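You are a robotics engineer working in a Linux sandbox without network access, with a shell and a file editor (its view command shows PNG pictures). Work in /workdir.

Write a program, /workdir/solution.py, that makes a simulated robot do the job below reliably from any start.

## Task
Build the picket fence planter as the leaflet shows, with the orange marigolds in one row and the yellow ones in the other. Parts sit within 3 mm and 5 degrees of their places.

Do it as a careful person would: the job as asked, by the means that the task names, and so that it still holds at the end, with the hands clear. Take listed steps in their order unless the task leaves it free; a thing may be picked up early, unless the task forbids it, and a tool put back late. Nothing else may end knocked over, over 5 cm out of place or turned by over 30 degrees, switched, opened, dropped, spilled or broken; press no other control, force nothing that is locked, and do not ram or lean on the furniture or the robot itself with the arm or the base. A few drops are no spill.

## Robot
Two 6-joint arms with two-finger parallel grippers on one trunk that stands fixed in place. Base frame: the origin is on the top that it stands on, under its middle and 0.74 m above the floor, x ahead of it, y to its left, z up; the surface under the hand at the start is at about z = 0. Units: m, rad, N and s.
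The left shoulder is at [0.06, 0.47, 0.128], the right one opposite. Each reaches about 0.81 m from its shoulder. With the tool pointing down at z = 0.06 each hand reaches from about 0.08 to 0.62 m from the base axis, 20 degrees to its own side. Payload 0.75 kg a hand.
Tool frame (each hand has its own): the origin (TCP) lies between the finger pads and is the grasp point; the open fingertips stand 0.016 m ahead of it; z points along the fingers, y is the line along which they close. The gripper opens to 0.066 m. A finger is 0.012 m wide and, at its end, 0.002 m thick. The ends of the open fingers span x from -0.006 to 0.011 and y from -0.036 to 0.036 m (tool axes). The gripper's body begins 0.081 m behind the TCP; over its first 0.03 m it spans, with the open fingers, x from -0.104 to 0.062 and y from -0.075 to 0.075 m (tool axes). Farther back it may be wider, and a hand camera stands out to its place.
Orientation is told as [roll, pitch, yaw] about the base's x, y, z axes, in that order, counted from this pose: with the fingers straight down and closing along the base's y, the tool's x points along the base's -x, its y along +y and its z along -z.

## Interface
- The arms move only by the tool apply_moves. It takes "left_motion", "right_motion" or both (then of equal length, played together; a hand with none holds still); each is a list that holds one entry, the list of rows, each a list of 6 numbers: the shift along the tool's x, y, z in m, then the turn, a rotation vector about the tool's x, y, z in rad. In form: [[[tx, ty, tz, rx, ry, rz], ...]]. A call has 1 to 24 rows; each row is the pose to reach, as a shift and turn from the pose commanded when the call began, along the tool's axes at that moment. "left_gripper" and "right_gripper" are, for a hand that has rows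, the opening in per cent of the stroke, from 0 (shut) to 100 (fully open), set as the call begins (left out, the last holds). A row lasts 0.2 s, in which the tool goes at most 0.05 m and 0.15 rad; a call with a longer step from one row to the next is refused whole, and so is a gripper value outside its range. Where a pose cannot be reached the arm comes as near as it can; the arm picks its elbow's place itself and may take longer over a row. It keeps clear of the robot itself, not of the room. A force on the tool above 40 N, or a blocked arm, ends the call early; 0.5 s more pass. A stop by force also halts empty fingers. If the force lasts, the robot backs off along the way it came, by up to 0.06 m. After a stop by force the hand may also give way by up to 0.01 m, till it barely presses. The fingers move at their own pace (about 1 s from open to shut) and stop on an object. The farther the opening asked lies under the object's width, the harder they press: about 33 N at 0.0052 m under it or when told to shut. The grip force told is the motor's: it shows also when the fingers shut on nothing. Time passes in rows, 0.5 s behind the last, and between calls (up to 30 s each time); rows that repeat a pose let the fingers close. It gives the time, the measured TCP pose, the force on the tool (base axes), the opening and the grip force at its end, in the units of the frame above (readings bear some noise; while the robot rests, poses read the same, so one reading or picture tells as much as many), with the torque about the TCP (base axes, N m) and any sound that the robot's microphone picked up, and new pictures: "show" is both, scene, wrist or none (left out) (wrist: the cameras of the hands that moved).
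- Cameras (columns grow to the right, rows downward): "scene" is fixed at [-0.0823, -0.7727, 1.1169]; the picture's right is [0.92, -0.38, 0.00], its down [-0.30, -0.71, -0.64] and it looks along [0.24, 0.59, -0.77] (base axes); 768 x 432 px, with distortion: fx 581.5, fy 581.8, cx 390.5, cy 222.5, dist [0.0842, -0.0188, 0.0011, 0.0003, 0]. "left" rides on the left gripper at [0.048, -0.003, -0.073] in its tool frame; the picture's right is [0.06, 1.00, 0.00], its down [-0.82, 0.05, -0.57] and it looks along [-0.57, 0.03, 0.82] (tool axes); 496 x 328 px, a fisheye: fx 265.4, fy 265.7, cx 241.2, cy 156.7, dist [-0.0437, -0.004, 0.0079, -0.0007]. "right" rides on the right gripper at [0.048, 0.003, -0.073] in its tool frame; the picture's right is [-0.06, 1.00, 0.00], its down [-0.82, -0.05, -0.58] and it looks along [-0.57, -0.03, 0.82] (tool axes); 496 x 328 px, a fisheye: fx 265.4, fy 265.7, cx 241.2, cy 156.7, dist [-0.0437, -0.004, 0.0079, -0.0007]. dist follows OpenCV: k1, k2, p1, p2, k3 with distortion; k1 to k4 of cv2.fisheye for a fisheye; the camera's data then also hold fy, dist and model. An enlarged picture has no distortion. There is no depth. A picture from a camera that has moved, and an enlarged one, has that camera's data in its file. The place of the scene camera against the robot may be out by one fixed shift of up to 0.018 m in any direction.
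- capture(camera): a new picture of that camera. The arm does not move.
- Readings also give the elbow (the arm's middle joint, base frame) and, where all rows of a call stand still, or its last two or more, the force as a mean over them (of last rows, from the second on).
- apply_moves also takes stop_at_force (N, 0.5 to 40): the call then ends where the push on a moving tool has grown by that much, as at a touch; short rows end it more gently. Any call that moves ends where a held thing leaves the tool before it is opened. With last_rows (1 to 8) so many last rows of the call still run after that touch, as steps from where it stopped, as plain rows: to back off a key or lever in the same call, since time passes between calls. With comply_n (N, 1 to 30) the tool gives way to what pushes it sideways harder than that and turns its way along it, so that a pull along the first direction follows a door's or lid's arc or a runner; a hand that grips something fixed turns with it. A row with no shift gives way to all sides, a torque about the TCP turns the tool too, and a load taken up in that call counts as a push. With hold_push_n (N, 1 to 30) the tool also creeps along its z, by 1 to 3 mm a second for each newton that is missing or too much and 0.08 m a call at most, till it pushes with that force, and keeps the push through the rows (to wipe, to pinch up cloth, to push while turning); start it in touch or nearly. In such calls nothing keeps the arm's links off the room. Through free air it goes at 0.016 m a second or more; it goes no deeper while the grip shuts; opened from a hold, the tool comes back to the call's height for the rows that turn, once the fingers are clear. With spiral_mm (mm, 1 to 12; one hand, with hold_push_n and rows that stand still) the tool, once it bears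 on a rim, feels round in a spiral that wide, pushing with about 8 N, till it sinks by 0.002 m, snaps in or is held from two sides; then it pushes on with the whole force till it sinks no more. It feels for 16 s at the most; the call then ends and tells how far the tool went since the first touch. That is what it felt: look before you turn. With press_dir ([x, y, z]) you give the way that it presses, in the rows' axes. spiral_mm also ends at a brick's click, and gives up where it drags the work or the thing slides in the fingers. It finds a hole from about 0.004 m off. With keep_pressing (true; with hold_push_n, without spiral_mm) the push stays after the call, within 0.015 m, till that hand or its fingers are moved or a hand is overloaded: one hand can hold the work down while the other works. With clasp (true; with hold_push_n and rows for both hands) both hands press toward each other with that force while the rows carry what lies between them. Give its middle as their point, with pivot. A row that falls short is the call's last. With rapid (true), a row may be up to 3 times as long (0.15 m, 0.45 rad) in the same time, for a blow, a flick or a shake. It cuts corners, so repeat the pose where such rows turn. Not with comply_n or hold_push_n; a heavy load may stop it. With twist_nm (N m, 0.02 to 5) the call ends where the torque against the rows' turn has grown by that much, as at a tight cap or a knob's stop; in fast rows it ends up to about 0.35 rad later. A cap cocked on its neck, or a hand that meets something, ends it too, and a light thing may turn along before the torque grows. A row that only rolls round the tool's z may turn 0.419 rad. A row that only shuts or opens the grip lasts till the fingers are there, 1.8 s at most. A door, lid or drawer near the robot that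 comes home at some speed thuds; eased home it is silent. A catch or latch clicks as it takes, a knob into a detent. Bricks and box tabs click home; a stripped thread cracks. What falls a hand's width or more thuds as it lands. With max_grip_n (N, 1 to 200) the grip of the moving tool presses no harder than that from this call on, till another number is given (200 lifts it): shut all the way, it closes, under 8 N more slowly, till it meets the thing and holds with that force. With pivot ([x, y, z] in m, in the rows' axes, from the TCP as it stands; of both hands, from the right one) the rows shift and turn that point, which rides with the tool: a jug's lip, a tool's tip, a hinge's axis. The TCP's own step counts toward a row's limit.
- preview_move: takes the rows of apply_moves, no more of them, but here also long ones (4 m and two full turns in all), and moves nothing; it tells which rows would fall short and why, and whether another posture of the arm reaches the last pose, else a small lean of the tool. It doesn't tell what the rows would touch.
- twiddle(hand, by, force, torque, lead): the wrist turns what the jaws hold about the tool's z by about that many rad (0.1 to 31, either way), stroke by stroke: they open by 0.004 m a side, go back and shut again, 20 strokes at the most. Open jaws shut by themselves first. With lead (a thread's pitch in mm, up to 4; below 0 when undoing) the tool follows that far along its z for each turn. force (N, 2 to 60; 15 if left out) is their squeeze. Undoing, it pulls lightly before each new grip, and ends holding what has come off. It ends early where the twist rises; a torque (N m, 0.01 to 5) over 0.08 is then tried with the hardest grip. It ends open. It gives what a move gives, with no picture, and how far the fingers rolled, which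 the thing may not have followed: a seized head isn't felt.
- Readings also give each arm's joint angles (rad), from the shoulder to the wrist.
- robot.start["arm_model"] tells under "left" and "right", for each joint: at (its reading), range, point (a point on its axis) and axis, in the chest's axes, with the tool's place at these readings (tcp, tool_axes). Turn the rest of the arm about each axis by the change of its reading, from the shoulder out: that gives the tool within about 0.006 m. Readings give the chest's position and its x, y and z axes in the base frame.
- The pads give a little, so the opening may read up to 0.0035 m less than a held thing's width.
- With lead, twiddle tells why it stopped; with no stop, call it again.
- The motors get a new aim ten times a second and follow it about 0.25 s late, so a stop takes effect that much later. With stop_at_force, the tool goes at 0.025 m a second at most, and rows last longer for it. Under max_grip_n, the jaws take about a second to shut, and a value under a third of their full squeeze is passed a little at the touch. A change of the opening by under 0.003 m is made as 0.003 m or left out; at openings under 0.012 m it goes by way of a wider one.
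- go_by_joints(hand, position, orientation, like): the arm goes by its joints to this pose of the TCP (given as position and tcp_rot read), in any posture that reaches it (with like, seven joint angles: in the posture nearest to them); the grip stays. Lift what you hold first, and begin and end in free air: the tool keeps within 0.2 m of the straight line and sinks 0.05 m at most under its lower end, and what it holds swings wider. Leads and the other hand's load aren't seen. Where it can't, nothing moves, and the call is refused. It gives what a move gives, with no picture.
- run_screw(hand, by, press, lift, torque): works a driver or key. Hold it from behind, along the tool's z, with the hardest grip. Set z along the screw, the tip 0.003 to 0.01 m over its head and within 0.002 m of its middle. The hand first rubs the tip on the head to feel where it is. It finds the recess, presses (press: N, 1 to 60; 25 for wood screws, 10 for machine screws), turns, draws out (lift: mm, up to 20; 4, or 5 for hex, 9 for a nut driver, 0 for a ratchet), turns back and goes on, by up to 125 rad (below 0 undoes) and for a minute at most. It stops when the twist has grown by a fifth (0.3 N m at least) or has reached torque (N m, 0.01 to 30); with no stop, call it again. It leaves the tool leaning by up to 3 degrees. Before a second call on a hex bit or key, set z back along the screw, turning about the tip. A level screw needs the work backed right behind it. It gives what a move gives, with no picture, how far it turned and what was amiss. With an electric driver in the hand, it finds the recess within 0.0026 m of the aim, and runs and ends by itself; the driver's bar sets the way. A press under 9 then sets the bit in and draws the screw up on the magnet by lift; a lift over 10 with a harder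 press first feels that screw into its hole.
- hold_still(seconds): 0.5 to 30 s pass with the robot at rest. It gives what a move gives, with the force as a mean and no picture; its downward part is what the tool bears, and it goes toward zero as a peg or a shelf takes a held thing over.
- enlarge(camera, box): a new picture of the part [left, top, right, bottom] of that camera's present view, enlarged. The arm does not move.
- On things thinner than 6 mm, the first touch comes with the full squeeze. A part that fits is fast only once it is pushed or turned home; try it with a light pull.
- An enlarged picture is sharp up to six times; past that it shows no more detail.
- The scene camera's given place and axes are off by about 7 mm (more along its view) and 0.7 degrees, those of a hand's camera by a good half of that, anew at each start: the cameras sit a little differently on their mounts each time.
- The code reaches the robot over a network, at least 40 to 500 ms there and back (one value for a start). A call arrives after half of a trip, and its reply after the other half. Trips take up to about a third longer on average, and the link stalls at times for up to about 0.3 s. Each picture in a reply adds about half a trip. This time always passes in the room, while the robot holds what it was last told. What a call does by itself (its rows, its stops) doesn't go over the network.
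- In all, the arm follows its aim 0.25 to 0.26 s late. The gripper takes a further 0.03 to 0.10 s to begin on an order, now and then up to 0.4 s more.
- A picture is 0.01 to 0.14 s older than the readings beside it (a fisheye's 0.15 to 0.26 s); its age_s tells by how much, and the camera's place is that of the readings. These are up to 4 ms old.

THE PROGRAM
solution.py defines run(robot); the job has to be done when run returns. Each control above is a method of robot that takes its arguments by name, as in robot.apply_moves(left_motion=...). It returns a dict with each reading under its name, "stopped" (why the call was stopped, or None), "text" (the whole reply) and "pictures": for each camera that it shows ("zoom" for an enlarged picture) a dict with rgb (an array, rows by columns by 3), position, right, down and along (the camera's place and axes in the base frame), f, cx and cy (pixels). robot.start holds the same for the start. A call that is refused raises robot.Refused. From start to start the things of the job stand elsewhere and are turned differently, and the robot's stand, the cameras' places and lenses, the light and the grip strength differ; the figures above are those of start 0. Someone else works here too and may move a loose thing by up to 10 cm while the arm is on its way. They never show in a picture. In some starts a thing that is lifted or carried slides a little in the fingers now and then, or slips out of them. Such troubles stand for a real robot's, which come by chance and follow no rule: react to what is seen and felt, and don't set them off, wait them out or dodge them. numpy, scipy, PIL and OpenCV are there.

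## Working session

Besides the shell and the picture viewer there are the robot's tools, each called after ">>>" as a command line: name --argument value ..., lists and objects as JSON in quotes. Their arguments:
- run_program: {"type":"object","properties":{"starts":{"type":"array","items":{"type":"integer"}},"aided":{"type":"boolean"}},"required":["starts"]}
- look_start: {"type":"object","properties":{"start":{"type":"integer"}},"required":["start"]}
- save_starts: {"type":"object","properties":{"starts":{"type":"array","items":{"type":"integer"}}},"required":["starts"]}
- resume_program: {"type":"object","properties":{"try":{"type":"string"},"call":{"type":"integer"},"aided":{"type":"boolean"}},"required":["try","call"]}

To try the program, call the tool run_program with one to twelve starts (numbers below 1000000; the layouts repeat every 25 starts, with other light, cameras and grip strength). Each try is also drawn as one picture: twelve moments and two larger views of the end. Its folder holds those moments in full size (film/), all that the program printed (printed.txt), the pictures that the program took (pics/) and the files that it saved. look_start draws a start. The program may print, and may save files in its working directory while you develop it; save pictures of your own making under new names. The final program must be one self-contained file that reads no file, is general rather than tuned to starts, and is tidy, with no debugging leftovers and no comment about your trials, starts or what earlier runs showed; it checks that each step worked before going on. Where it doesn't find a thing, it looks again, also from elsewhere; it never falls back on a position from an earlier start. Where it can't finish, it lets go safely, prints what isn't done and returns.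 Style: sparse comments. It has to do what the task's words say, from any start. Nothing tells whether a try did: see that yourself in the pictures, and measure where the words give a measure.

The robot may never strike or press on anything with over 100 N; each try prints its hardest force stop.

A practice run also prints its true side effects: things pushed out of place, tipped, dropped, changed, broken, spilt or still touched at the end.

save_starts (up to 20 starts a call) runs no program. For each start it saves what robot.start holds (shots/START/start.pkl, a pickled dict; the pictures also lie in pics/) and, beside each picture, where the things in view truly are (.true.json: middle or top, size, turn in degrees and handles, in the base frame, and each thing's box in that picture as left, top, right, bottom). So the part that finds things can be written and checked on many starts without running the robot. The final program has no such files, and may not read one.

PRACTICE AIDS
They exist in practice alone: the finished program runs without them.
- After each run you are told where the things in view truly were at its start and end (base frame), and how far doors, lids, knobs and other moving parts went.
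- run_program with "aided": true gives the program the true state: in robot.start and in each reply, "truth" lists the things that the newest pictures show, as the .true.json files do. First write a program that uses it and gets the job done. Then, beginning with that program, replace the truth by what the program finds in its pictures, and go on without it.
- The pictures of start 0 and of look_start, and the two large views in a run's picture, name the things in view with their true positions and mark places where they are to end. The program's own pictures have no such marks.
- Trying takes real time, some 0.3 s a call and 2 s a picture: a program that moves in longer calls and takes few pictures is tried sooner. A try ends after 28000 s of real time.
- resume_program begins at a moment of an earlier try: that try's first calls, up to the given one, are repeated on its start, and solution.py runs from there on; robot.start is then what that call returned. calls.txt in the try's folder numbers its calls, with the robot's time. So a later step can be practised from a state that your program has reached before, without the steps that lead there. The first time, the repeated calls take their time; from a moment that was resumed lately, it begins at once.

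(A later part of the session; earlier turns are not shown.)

>>> run_program --starts '[231,237,238,239,240,241,242,243,244,245,246,247]'

```text
start 231: the program ran to its end; ended at 2764 s after 1446 calls; force stops 0; side effects: none; picture: runs/055_start231/film.png
truly, at the start (base frame, m): planter base middle [0.438, -0.058, 0.035], turned 7.0 degrees; stem block middle [0.285, -0.036, 0.018], turned 87.0 degrees; long fence panel middle [0.418, 0.267, 0.043], turned -70.0 degrees; long fence panel middle [0.47, 0.286, 0.043], turned -70.0 degrees; short fence panel middle [0.369, -0.318, 0.043], turned -116.0 degrees; short fence panel middle [0.42, -0.343, 0.043], turned -116.0 degrees; plastic marigold middle [0.24, 0.223, 0.012], turned 141.0 degrees; plastic marigold middle [0.135, -0.021, 0.01], turned 16.0 degrees; plastic marigold middle [0.513, 0.06, 0.011], turned 175.0 degrees; plastic marigold middle [0.526, -0.173, 0.011], turned 7.0 degrees; plastic marigold middle [0.125, -0.222, 0.011], turned -129.0 degrees; plastic marigold middle [0.55, -0.332, 0.01], turned 102.0 degrees; flower stand middle [0.345, 0.115, 0.02], turned 0.0 degrees; flower stand middle [0.345, -0.215, 0.02], turned 0.0 degrees; long panel holder middle [0.444, 0.277, 0.01], turned -70.0 degrees; short panel holder middle [0.394, -0.33, 0.01], turned -116.0 degrees
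truly, at the end (base frame, m): planter base middle [0.437, -0.056, 0.035], turned 6.0 degrees; stem block middle [0.438, -0.056, 0.03], turned 6.0 degrees; long fence panel middle [0.442, -0.098, 0.047], turned -174.0 degrees; long fence panel middle [0.432, -0.014, 0.047], turned 6.0 degrees; short fence panel middle [0.351, -0.065, 0.047], turned -84.0 degrees; short fence panel middle [0.524, -0.046, 0.047], turned -84.0 degrees; plastic marigold middle [0.497, -0.031, 0.067], turned 9.0 degrees; plastic marigold middle [0.475, -0.069, 0.082], turned -13.0 degrees; plastic marigold middle [0.448, -0.039, 0.067], turned 23.0 degrees; plastic marigold middle [0.375, -0.081, 0.082], turned 94.0 degrees; plastic marigold middle [0.399, -0.044, 0.067], turned 109.0 degrees; plastic marigold middle [0.425, -0.074, 0.082], turned -174.0 degrees; short panel holder middle [0.398, -0.331, 0.01], turned -117.0 degrees; long panel holder middle [0.441, 0.276, 0.01], turned -70.0 degrees; flower stand middle [0.345, -0.215, 0.02], turned 0.0 degrees; flower stand middle [0.345, 0.115, 0.02], turned 0.0 degrees
Setback: the stem block does not sit in its place
Setback: the orange marigold is not where it was

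start 237: the program ran to its end; ended at 2079 s after 1194 calls; force stops 0; side effects: none; picture: runs/055_start237/film.png
truly, at the start (base frame, m): planter base middle [0.4, -0.15, 0.035], turned -90.0 degrees; stem block middle [0.28, -0.136, 0.018], turned -92.0 degrees; long fence panel middle [0.424, 0.2, 0.043], turned -85.0 degrees; long fence panel middle [0.48, 0.205, 0.043], turned -85.0 degrees; short fence panel middle [0.308, -0.468, 0.043], turned -96.0 degrees; short fence panel middle [0.364, -0.474, 0.043], turned -96.0 degrees; plastic marigold middle [0.227, 0.095, 0.012], turned 116.0 degrees; plastic marigold middle [0.498, -0.1, 0.016], turned 67.0 degrees; plastic marigold middle [0.514, 0.015, 0.011], turned 70.0 degrees; plastic marigold middle [0.147, -0.181, 0.011], turned -157.0 degrees; plastic marigold middle [0.533, -0.427, 0.011], turned 89.0 degrees; plastic marigold middle [0.372, -0.265, 0.01], turned 108.0 degrees; flower stand middle [0.345, 0.015, 0.02], turned 0.0 degrees; long panel holder middle [0.452, 0.203, 0.01], turned -85.0 degrees; flower stand middle [0.337, -0.318, 0.02], turned -1.0 degrees; short panel holder middle [0.336, -0.471, 0.01], turned -96.0 degrees
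truly, at the end (base frame, m): planter base middle [0.401, -0.15, 0.035], turned -90.0 degrees; stem block middle [0.401, -0.149, 0.03], turned 90.0 degrees; long fence panel middle [0.444, -0.15, 0.047], turned -90.0 degrees; long fence panel middle [0.36, -0.15, 0.047], turned -90.0 degrees; short fence panel middle [0.402, -0.236, 0.047], turned 180.0 degrees; short fence panel middle [0.402, -0.062, 0.047], turned 180.0 degrees; plastic marigold middle [0.386, -0.089, 0.067], turned -1.0 degrees; plastic marigold middle [0.417, -0.16, 0.082], turned -173.0 degrees; plastic marigold middle [0.386, -0.138, 0.067], turned 51.0 degrees; plastic marigold middle [0.417, -0.21, 0.082], turned 76.0 degrees; plastic marigold middle [0.386, -0.188, 0.067], turned 54.0 degrees; plastic marigold middle [0.418, -0.111, 0.082], turned 18.0 degrees; short panel holder middle [0.34, -0.471, 0.01], turned -95.0 degrees; flower stand middle [0.337, -0.318, 0.02], turned -1.0 degrees; long panel holder middle [0.452, 0.203, 0.01], turned -85.0 degrees

start 238: the program ran to its end; ended at 2843 s after 1385 calls; force stops 0; side effects: none; picture: runs/055_start238/film.png
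truly, at the start (base frame, m): planter base middle [0.313, -0.066, 0.035], turned -90.0 degrees; stem block middle [0.191, -0.032, 0.018], turned -101.0 degrees; long fence panel middle [0.28, 0.258, 0.043], turned -90.0 degrees; long fence panel middle [0.336, 0.259, 0.043], turned -90.0 degrees; short fence panel middle [0.212, -0.307, 0.043], turned -107.0 degrees; short fence panel middle [0.265, -0.324, 0.043], turned -107.0 degrees; plastic marigold middle [0.435, 0.152, 0.011], turned -140.0 degrees; plastic marigold middle [0.172, 0.326, 0.011], turned 7.0 degrees; plastic marigold middle [0.033, 0.11, 0.011], turned 83.0 degrees; plastic marigold middle [0.171, -0.159, 0.01], turned -51.0 degrees; plastic marigold middle [0.098, -0.092, 0.011], turned 172.0 degrees; plastic marigold middle [0.407, -0.087, 0.018], turned 109.0 degrees; flower stand middle [0.245, 0.115, 0.02], turned 0.0 degrees; long panel holder middle [0.308, 0.258, 0.01], turned -90.0 degrees; flower stand middle [0.245, -0.215, 0.02], turned 0.0 degrees; short panel holder middle [0.238, -0.315, 0.01], turned -107.0 degrees
truly, at the end (base frame, m): planter base middle [0.314, -0.066, 0.035], turned -90.0 degrees; stem block middle [0.314, -0.067, 0.03], turned 91.0 degrees; long fence panel middle [0.356, -0.066, 0.047], turned -90.0 degrees; long fence panel middle [0.271, -0.067, 0.047], turned -90.0 degrees; short fence panel middle [0.315, -0.152, 0.047], turned -180.0 degrees; short fence panel middle [0.313, 0.022, 0.047], turned -179.0 degrees; plastic marigold middle [0.297, -0.003, 0.067], turned 21.0 degrees; plastic marigold middle [0.33, -0.08, 0.082], turned 76.0 degrees; plastic marigold middle [0.299, -0.103, 0.067], turned 55.0 degrees; plastic marigold middle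 [0.332, -0.027, 0.082], turned 90.0 degrees; plastic marigold middle [0.295, -0.053, 0.067], turned 115.0 degrees; plastic marigold middle [0.331, -0.13, 0.082], turned 160.0 degrees; short panel holder middle [0.236, -0.315, 0.01], turned -107.0 degrees; long panel holder middle [0.309, 0.258, 0.01], turned -90.0 degrees; flower stand middle [0.245, -0.215, 0.02], turned 0.0 degrees; stock carton middle [0.62, -0.57, 0.055], turned -93.0 degrees
Setback: the stem block is not seen in the hand

start 239: the program ran to its end; ended at 1946 s after 1159 calls; force stops 0; side effects: none; picture: runs/055_start239/film.png
truly, at the start (base frame, m): planter base middle [0.404, -0.039, 0.035], turned -153.0 degrees; stem block middle [0.203, -0.006, 0.018], turned -90.0 degrees; long fence panel middle [0.387, 0.292, 0.043], turned -103.0 degrees; long fence panel middle [0.442, 0.28, 0.043], turned -103.0 degrees; short fence panel middle [0.352, -0.304, 0.043], turned -85.0 degrees; short fence panel middle [0.407, -0.299, 0.043], turned -85.0 degrees; plastic marigold middle [0.097, -0.151, 0.011], turned -80.0 degrees; plastic marigold middle [0.27, 0.188, 0.01], turned 131.0 degrees; plastic marigold middle [0.408, 0.151, 0.011], turned 38.0 degrees; plastic marigold middle [0.221, -0.337, 0.01], turned -44.0 degrees; plastic marigold middle [0.128, -0.278, 0.012], turned -102.0 degrees; plastic marigold middle [0.376, -0.18, 0.011], turned -103.0 degrees; flower stand middle [0.311, 0.111, 0.02], turned 0.0 degrees; flower stand middle [0.295, -0.215, 0.02], turned 0.0 degrees; short panel holder middle [0.379, -0.301, 0.01], turned -85.0 degrees; long panel holder middle [0.415, 0.286, 0.01], turned -103.0 degrees
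truly, at the end (base frame, m): planter base middle [0.406, -0.041, 0.035], turned -154.0 degrees; stem block middle [0.405, -0.04, 0.03], turned 26.0 degrees; long fence panel middle [0.388, -0.003, 0.047], turned 26.0 degrees; long fence panel middle [0.425, -0.078, 0.047], turned 26.0 degrees; short fence panel middle [0.484, -0.003, 0.047], turned 116.0 degrees; short fence panel middle [0.328, -0.078, 0.047], turned 116.0 degrees; plastic marigold middle [0.411, -0.02, 0.067], turned 67.0 degrees; plastic marigold middle [0.355, -0.083, 0.082], turned 26.0 degrees; plastic marigold middle [0.455, 0.005, 0.067], turned 147.0 degrees; plastic marigold middle [0.403, -0.06, 0.082], turned 146.0 degrees; plastic marigold middle [0.366, -0.042, 0.067], turned 91.0 degrees; plastic marigold middle [0.446, -0.041, 0.082], turned 134.0 degrees; short panel holder middle [0.383, -0.301, 0.01], turned -86.0 degrees; long panel holder middle [0.419, 0.285, 0.01], turned -103.0 degrees; flower stand middle [0.295, -0.215, 0.02], turned 0.0 degrees; stock carton middle [0.67, -0.57, 0.055], turned -93.0 degrees

start 240: the program ran to its end; ended at 2275 s after 1302 calls; force stops 0; side effects: none; picture: runs/055_start240/film.png
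truly, at the start (base frame, m): planter base middle [0.423, -0.162, 0.035], turned -3.0 degrees; stem block middle [0.228, -0.149, 0.018], turned 85.0 degrees; long fence panel middle [0.428, 0.23, 0.043], turned -98.0 degrees; long fence panel middle [0.484, 0.222, 0.043], turned -98.0 degrees; short fence panel middle [0.356, -0.379, 0.043], turned -102.0 degrees; short fence panel middle [0.411, -0.39, 0.043], turned -102.0 degrees; plastic marigold middle [0.339, 0.189, 0.012], turned -179.0 degrees; plastic marigold middle [0.459, -0.014, 0.011], turned 169.0 degrees; plastic marigold middle [0.376, 0.002, 0.011], turned -39.0 degrees; plastic marigold middle [0.053, -0.184, 0.01], turned 0.0 degrees; plastic marigold middle [0.238, -0.357, 0.011], turned -102.0 degrees; plastic marigold middle [0.243, -0.45, 0.01], turned -158.0 degrees; flower stand middle [0.295, 0.065, 0.02], turned 0.0 degrees; flower stand middle [0.295, -0.265, 0.02], turned 0.0 degrees; long panel holder middle [0.456, 0.226, 0.01], turned -98.0 degrees; short panel holder middle [0.384, -0.385, 0.01], turned -102.0 degrees
truly, at the end (base frame, m): planter base middle [0.368, -0.153, 0.035], turned -3.0 degrees; stem block middle [0.369, -0.153, 0.03], turned -2.0 degrees; long fence panel middle [0.371, -0.11, 0.047], turned 177.0 degrees; long fence panel middle [0.366, -0.194, 0.047], turned 177.0 degrees; short fence panel middle [0.455, -0.157, 0.047], turned -93.0 degrees; short fence panel middle [0.282, -0.148, 0.047], turned -93.0 degrees; plastic marigold middle [0.38, -0.138, 0.067], turned 23.0 degrees; plastic marigold middle [0.357, -0.169, 0.082], turned -19.0 degrees; plastic marigold middle [0.331, -0.136, 0.067], turned 42.0 degrees; plastic marigold middle [0.304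, -0.169, 0.082], turned 70.0 degrees; plastic marigold middle [0.434, -0.139, 0.067], turned 16.0 degrees; plastic marigold middle [0.407, -0.171, 0.082], turned -149.0 degrees; short panel holder middle [0.388, -0.385, 0.01], turned -101.0 degrees; flower stand middle [0.295, -0.265, 0.02], turned 0.0 degrees; long panel holder middle [0.457, 0.226, 0.01], turned -99.0 degrees
Setback: the two cameras do not agree on where the base and the stem block are
Setback: the orange marigold does not go in

start 241: the program ran to its end; ended at 1839 s after 1138 calls; force stops 0; side effects: none; picture: runs/055_start241/film.png
truly, at the start (base frame, m): planter base middle [0.384, -0.107, 0.035], turned 97.0 degrees; stem block middle [0.243, -0.123, 0.018], turned -95.0 degrees; long fence panel middle [0.335, 0.193, 0.043], turned -94.0 degrees; long fence panel middle [0.39, 0.189, 0.043], turned -94.0 degrees; short fence panel middle [0.251, -0.376, 0.043], turned -59.0 degrees; short fence panel middle [0.3, -0.348, 0.043], turned -59.0 degrees; plastic marigold middle [0.101, 0.158, 0.011], turned 104.0 degrees; plastic marigold middle [0.5, 0.116, 0.01], turned -21.0 degrees; plastic marigold middle [0.504, 0.17, 0.011], turned -110.0 degrees; plastic marigold middle [0.446, -0.344, 0.01], turned -4.0 degrees; plastic marigold middle [0.108, -0.082, 0.011], turned -48.0 degrees; plastic marigold middle [0.327, -0.53, 0.01], turned -147.0 degrees; flower stand middle [0.295, 0.065, 0.02], turned 0.0 degrees; long panel holder middle [0.362, 0.191, 0.01], turned -94.0 degrees; flower stand middle [0.295, -0.265, 0.02], turned 0.0 degrees; short panel holder middle [0.276, -0.362, 0.01], turned -59.0 degrees
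truly, at the end (base frame, m): planter base middle [0.384, -0.108, 0.035], turned 97.0 degrees; stem block middle [0.385, -0.107, 0.03], turned 96.0 degrees; long fence panel middle [0.343, -0.112, 0.047], turned 97.0 degrees; long fence panel middle [0.425, -0.103, 0.047], turned -83.0 degrees; short fence panel middle [0.374, -0.021, 0.047], turned 7.0 degrees; short fence panel middle [0.394, -0.194, 0.047], turned 7.0 degrees; plastic marigold middle [0.374, -0.147, 0.067], turned 57.0 degrees; plastic marigold middle [0.396, -0.067, 0.082], turned -84.0 degrees; plastic marigold middle [0.368, -0.098, 0.067], turned -158.0 degrees; plastic marigold middle [0.408, -0.166, 0.082], turned 169.0 degrees; plastic marigold middle [0.36, -0.046, 0.067], turned 125.0 degrees; plastic marigold middle [0.401, -0.116, 0.082], turned 114.0 degrees; short panel holder middle [0.275, -0.362, 0.01], turned -59.0 degrees; flower stand middle [0.295, -0.265, 0.02], turned 0.0 degrees; long panel holder middle [0.366, 0.191, 0.01], turned -95.0 degrees
Setback: the yellow marigold is not where it was

start 242: the program ran to its end; ended at 2941 s after 1562 calls; force stops 0; side effects: none; picture: runs/055_start242/film.png
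truly, at the start (base frame, m): planter base middle [0.44, -0.046, 0.035], turned -134.0 degrees; stem block middle [0.273, -0.036, 0.018], turned 84.0 degrees; long fence panel middle [0.434, 0.26, 0.043], turned -60.0 degrees; long fence panel middle [0.483, 0.288, 0.043], turned -60.0 degrees; short fence panel middle [0.372, -0.33, 0.043], turned -90.0 degrees; short fence panel middle [0.428, -0.33, 0.043], turned -90.0 degrees; plastic marigold middle [0.162, -0.073, 0.011], turned -169.0 degrees; plastic marigold middle [0.317, 0.191, 0.011], turned -119.0 degrees; plastic marigold middle [0.328, 0.314, 0.011], turned -86.0 degrees; plastic marigold middle [0.268, -0.31, 0.01], turned -161.0 degrees; plastic marigold middle [0.58, -0.313, 0.011], turned -111.0 degrees; plastic marigold middle [0.177, -0.297, 0.01], turned -141.0 degrees; flower stand middle [0.345, 0.115, 0.02], turned 0.0 degrees; flower stand middle [0.345, -0.215, 0.02], turned 0.0 degrees; long panel holder middle [0.458, 0.274, 0.01], turned -60.0 degrees; short panel holder middle [0.4, -0.33, 0.01], turned -90.0 degrees
truly, at the end (base frame, m): planter base middle [0.443, -0.044, 0.035], turned -134.0 degrees; stem block middle [0.443, -0.045, 0.03], turned 46.0 degrees; long fence panel middle [0.473, -0.073, 0.047], turned -134.0 degrees; long fence panel middle [0.413, -0.014, 0.047], turned -134.0 degrees; short fence panel middle [0.503, 0.019, 0.047], turned -44.0 degrees; short fence panel middle [0.383, -0.106, 0.047], turned 136.0 degrees; plastic marigold middle [0.404, -0.058, 0.067], turned 63.0 degrees; plastic marigold middle [0.411, -0.103, 0.082], turned 54.0 degrees; plastic marigold middle [0.475, 0.012, 0.067], turned -8.0 degrees; plastic marigold middle [0.483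, -0.029, 0.082], turned 100.0 degrees; plastic marigold middle [0.441, -0.023, 0.067], turned 78.0 degrees; plastic marigold middle [0.447, -0.064, 0.082], turned 80.0 degrees; short panel holder middle [0.402, -0.33, 0.01], turned -90.0 degrees; flower stand middle [0.345, -0.214, 0.02], turned 0.0 degrees; long panel holder middle [0.457, 0.273, 0.01], turned -60.0 degrees
Setback: the yellow marigold does not sit in its place
Setback: there is no way to take the yellow marigold
Setback: the left arm stopped: out of reach

start 243: the program ran to its end; ended at 2488 s after 1238 calls; force stops 0; side effects: none; picture: runs/055_start243/film.png
truly, at the start (base frame, m): planter base middle [0.436, -0.074, 0.035], turned 174.0 degrees; stem block middle [0.234, -0.038, 0.018], turned -74.0 degrees; long fence panel middle [0.455, 0.261, 0.043], turned -80.0 degrees; long fence panel middle [0.51, 0.271, 0.043], turned -80.0 degrees; short fence panel middle [0.372, -0.33, 0.043], turned -90.0 degrees; short fence panel middle [0.428, -0.33, 0.043], turned -90.0 degrees; plastic marigold middle [0.458, 0.074, 0.011], turned -84.0 degrees; plastic marigold middle [0.179, 0.148, 0.011], turned 36.0 degrees; plastic marigold middle [0.334, 0.281, 0.011], turned -118.0 degrees; plastic marigold middle [0.194, -0.276, 0.01], turned -76.0 degrees; plastic marigold middle [0.462, -0.261, 0.011], turned -90.0 degrees; plastic marigold middle [0.466, -0.455, 0.011], turned -65.0 degrees; flower stand middle [0.345, -0.215, 0.02], turned 0.0 degrees; flower stand middle [0.345, 0.115, 0.02], turned 0.0 degrees; short panel holder middle [0.4, -0.33, 0.01], turned -90.0 degrees; long panel holder middle [0.482, 0.266, 0.01], turned -80.0 degrees
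truly, at the end (base frame, m): planter base middle [0.476, -0.1, 0.035], turned 174.0 degrees; stem block middle [0.476, -0.1, 0.03], turned 174.0 degrees; long fence panel middle [0.471, -0.141, 0.047], turned 174.0 degrees; long fence panel middle [0.48, -0.058, 0.047], turned -6.0 degrees; short fence panel middle [0.562, -0.109, 0.047], turned 84.0 degrees; short fence panel middle [0.389, -0.09, 0.047], turned 84.0 degrees; plastic marigold middle [0.513, -0.122, 0.067], turned 16.0 degrees; plastic marigold middle [0.439, -0.08, 0.082], turned -26.0 degrees; plastic marigold middle [0.414, -0.109, 0.067], turned 38.0 degrees; plastic marigold middle [0.491, -0.082, 0.082], turned 175.0 degrees; plastic marigold middle [0.463, -0.114, 0.067], turned -150.0 degrees; plastic marigold middle [0.538, -0.089, 0.082], turned 178.0 degrees; short panel holder middle [0.403, -0.33, 0.01], turned -91.0 degrees; flower stand middle [0.345, -0.215, 0.02], turned 0.0 degrees; long panel holder middle [0.482, 0.266, 0.01], turned -80.0 degrees; flower stand middle [0.345, 0.115, 0.02], turned 0.0 degrees
Setback: the two cameras do not agree on where the base and the stem block are

start 244: the program ran to its end; ended at 2216 s after 1291 calls; force stops 0; side effects: none; picture: runs/055_start244/film.png
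truly, at the start (base frame, m): planter base middle [0.408, -0.088, 0.035], turned 144.0 degrees; stem block middle [0.149, -0.165, 0.018], turned -136.0 degrees; long fence panel middle [0.322, 0.228, 0.043], turned -89.0 degrees; long fence panel middle [0.378, 0.229, 0.043], turned -89.0 degrees; short fence panel middle [0.242, -0.405, 0.043], turned -82.0 degrees; short fence panel middle [0.298, -0.398, 0.043], turned -82.0 degrees; plastic marigold middle [0.536, 0.211, 0.012], turned 86.0 degrees; plastic marigold middle [0.177, -0.034, 0.01], turned 80.0 degrees; plastic marigold middle [0.239, 0.159, 0.011], turned 163.0 degrees; plastic marigold middle [0.468, -0.264, 0.01], turned 10.0 degrees; plastic marigold middle [0.445, -0.449, 0.011], turned -34.0 degrees; plastic marigold middle [0.394, -0.288, 0.01], turned 0.0 degrees; flower stand middle [0.295, 0.065, 0.02], turned 0.0 degrees; long panel holder middle [0.35, 0.229, 0.01], turned -89.0 degrees; flower stand middle [0.279, -0.281, 0.02], turned 0.0 degrees; short panel holder middle [0.27, -0.401, 0.01], turned -82.0 degrees
truly, at the end (base frame, m): planter base middle [0.41, -0.087, 0.035], turned 144.0 degrees; stem block middle [0.411, -0.087, 0.03], turned 144.0 degrees; long fence panel middle [0.385, -0.122, 0.047], turned 144.0 degrees; long fence panel middle [0.434, -0.053, 0.047], turned -36.0 degrees; short fence panel middle [0.48, -0.138, 0.047], turned 54.0 degrees; short fence panel middle [0.34, -0.036, 0.047], turned -126.0 degrees; plastic marigold middle [0.429, -0.124, 0.067], turned 55.0 degrees; plastic marigold middle [0.389, -0.049, 0.082], turned -37.0 degrees; plastic marigold middle [0.348, -0.065, 0.067], turned 82.0 degrees; plastic marigold middle [0.471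, -0.108, 0.082], turned -166.0 degrees; plastic marigold middle [0.391, -0.092, 0.067], turned 125.0 degrees; plastic marigold middle [0.43, -0.08, 0.082], turned -21.0 degrees; short panel holder middle [0.276, -0.4, 0.01], turned -83.0 degrees; flower stand middle [0.279, -0.281, 0.02], turned 0.0 degrees; long panel holder middle [0.351, 0.229, 0.01], turned -89.0 degrees

start 245: the program ran to its end; ended at 1788 s after 1068 calls; force stops 0; side effects: none; picture: runs/055_start245/film.png
truly, at the start (base frame, m): planter base middle [0.282, -0.049, 0.035], turned -94.0 degrees; stem block middle [0.175, -0.05, 0.018], turned -90.0 degrees; long fence panel middle [0.332, 0.277, 0.043], turned -77.0 degrees; long fence panel middle [0.386, 0.29, 0.043], turned -77.0 degrees; short fence panel middle [0.372, -0.326, 0.043], turned -69.0 degrees; short fence panel middle [0.424, -0.306, 0.043], turned -69.0 degrees; plastic marigold middle [0.229, 0.293, 0.011], turned -1.0 degrees; plastic marigold middle [0.176, 0.269, 0.01], turned 32.0 degrees; plastic marigold middle [0.055, 0.205, 0.012], turned 77.0 degrees; plastic marigold middle [0.097, -0.27, 0.01], turned 48.0 degrees; plastic marigold middle [0.036, -0.115, 0.011], turned 71.0 degrees; plastic marigold middle [0.399, -0.145, 0.01], turned -1.0 degrees; flower stand middle [0.207, -0.239, 0.02], turned 5.0 degrees; flower stand middle [0.198, 0.101, 0.02], turned -3.0 degrees; long panel holder middle [0.359, 0.283, 0.01], turned -77.0 degrees; short panel holder middle [0.398, -0.316, 0.01], turned -69.0 degrees
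truly, at the end (base frame, m): planter base middle [0.283, -0.05, 0.035], turned -94.0 degrees; stem block middle [0.283, -0.05, 0.03], turned -94.0 degrees; long fence panel middle [0.325, -0.054, 0.047], turned -94.0 degrees; long fence panel middle [0.241, -0.048, 0.047], turned -94.0 degrees; short fence panel middle [0.29, 0.037, 0.047], turned 176.0 degrees; short fence panel middle [0.277, -0.138, 0.047], turned 176.0 degrees; plastic marigold middle [0.271, 0.012, 0.067], turned -19.0 degrees; plastic marigold middle [0.303, -0.015, 0.082], turned -38.0 degrees; plastic marigold middle [0.265, -0.085, 0.067], turned 48.0 degrees; plastic marigold middle [0.301, -0.065, 0.082], turned 119.0 degrees; plastic marigold middle [0.268, -0.035, 0.067], turned 122.0 degrees; plastic marigold middle [0.294, -0.115, 0.082], turned -130.0 degrees; short panel holder middle [0.397, -0.316, 0.01], turned -69.0 degrees; long panel holder middle [0.359, 0.283, 0.01], turned -77.0 degrees; flower stand middle [0.207, -0.239, 0.02], turned 5.0 degrees; stock carton middle [0.62, -0.57, 0.055], turned -93.0 degrees

start 246: the program ran to its end; ended at 2479 s after 1436 calls; force stops 0; side effects: none; picture: runs/055_start246/film.png
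truly, at the start (base frame, m): planter base middle [0.406, -0.017, 0.035], turned 178.0 degrees; stem block middle [0.228, -0.029, 0.018], turned -82.0 degrees; long fence panel middle [0.295, 0.325, 0.043], turned -79.0 degrees; long fence panel middle [0.35, 0.336, 0.043], turned -79.0 degrees; short fence panel middle [0.373, -0.307, 0.043], turned -90.0 degrees; short fence panel middle [0.429, -0.307, 0.043], turned -90.0 degrees; plastic marigold middle [0.483, 0.238, 0.011], turned -141.0 degrees; plastic marigold middle [0.267, 0.089, 0.01], turned 110.0 degrees; plastic marigold middle [0.42, 0.142, 0.011], turned -8.0 degrees; plastic marigold middle [0.132, -0.063, 0.011], turned -156.0 degrees; plastic marigold middle [0.454, -0.151, 0.011], turned 43.0 degrees; plastic marigold middle [0.181, -0.278, 0.01], turned 13.0 degrees; flower stand middle [0.271, 0.163, 0.02], turned 3.0 degrees; flower stand middle [0.295, -0.165, 0.02], turned 0.0 degrees; long panel holder middle [0.323, 0.33, 0.01], turned -79.0 degrees; leaflet middle [0.658, -0.007, 0.133], turned -90.0 degrees
truly, at the end (base frame, m): planter base middle [0.408, -0.019, 0.035], turned 179.0 degrees; stem block middle [0.409, -0.018, 0.03], turned -1.0 degrees; long fence panel middle [0.408, -0.061, 0.047], turned -1.0 degrees; long fence panel middle [0.409, 0.024, 0.047], turned -1.0 degrees; short fence panel middle [0.495, -0.02, 0.047], turned 89.0 degrees; short fence panel middle [0.321, -0.016, 0.047], turned 89.0 degrees; plastic marigold middle [0.398, -0.036, 0.067], turned 91.0 degrees; plastic marigold middle [0.469, -0.003, 0.082], turned -129.0 degrees; plastic marigold middle [0.445, -0.038, 0.067], turned 55.0 degrees; plastic marigold middle [0.373, -0.001, 0.082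], turned 105.0 degrees; plastic marigold middle [0.345, -0.036, 0.067], turned 63.0 degrees; plastic marigold middle [0.42, 0.0, 0.082], turned 174.0 degrees; long panel holder middle [0.324, 0.331, 0.01], turned -79.0 degrees; short panel holder middle [0.403, -0.307, 0.01], turned -91.0 degrees; flower stand middle [0.271, 0.163, 0.02], turned 3.0 degrees; flower stand middle [0.295, -0.165, 0.02], turned 0.0 degrees
Setback: the right arm stopped: stopped in row 6 (right hand): the held thing left the tool; the commanded pose is now the measured one

start 247: the program ran to its end; ended at 2125 s after 1219 calls; force stops 0; side effects: none; picture: runs/055_start247/film.png
truly, at the start (base frame, m): planter base middle [0.359, -0.012, 0.035], turned -100.0 degrees; stem block middle [0.231, 0.001, 0.018], turned -93.0 degrees; long fence panel middle [0.404, 0.318, 0.043], turned -65.0 degrees; long fence panel middle [0.454, 0.342, 0.043], turned -65.0 degrees; short fence panel middle [0.322, -0.28, 0.043], turned -90.0 degrees; short fence panel middle [0.378, -0.28, 0.043], turned -90.0 degrees; plastic marigold middle [0.453, 0.177, 0.012], turned 66.0 degrees; plastic marigold middle [0.268, 0.342, 0.01], turned -162.0 degrees; plastic marigold middle [0.103, 0.229, 0.011], turned -40.0 degrees; plastic marigold middle [0.216, -0.325, 0.011], turned -125.0 degrees; plastic marigold middle [0.11, -0.053, 0.011], turned 109.0 degrees; plastic marigold middle [0.482, -0.288, 0.011], turned -14.0 degrees; flower stand middle [0.295, 0.165, 0.02], turned 0.0 degrees; flower stand middle [0.295, -0.165, 0.02], turned 0.0 degrees; short panel holder middle [0.35, -0.28, 0.01], turned -90.0 degrees; long panel holder middle [0.429, 0.33, 0.01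], turned -65.0 degrees
truly, at the end (base frame, m): planter base middle [0.36, -0.016, 0.035], turned -100.0 degrees; stem block middle [0.36, -0.017, 0.03], turned 80.0 degrees; long fence panel middle [0.401, -0.024, 0.047], turned 80.0 degrees; long fence panel middle [0.319, -0.01, 0.047], turned -100.0 degrees; short fence panel middle [0.375, 0.07, 0.047], turned 170.0 degrees; short fence panel middle [0.345, -0.102, 0.047], turned 170.0 degrees; plastic marigold middle [0.338, -0.049, 0.067], turned 23.0 degrees; plastic marigold middle [0.376, -0.03, 0.082], turned 95.0 degrees; plastic marigold middle [0.344, 0.0, 0.067], turned 77.0 degrees; plastic marigold middle [0.382, 0.016, 0.082], turned 80.0 degrees; plastic marigold middle [0.353, 0.05, 0.067], turned 45.0 degrees; plastic marigold middle [0.366, -0.079, 0.082], turned 172.0 degrees; long panel holder middle [0.429, 0.33, 0.01], turned -65.0 degrees; short panel holder middle [0.352, -0.28, 0.01], turned -90.0 degrees; flower stand middle [0.295, 0.165, 0.02], turned 0.0 degrees; flower stand middle [0.295, -0.165, 0.02], turned 0.0 degrees
Setback: the orange marigold is not where it was
Setback: the orange marigold is not where it was
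```

```bash
cd /workdir; ls; cat mk.sh; wc -l src/*
```

```text
dev
lg.sh
mk.sh
old
pics
runs
shots
solution.py
src
start0
#!/bin/sh
# mk.sh final | mk.sh <mode>
cd /workdir
if [ "$1" = final ]; then cat src/*.py > solution.py; else (cat src/*.py dev/hooks.py; echo "MODE='$1'"; [ -n "$2" ] && cat $2) > solution.py; fi
python -c "import ast;ast.parse(open('/workdir/solution.py').read())" && wc -l solution.py
   163 src/a_geom.py
   272 src/b_vision.py
   192 src/c_parts.py
   178 src/d_arm.py
   361 src/e_scene.py
   129 src/f_motion.py
   258 src/g_plan.py
   564 src/h_job.py
  2117 total
```

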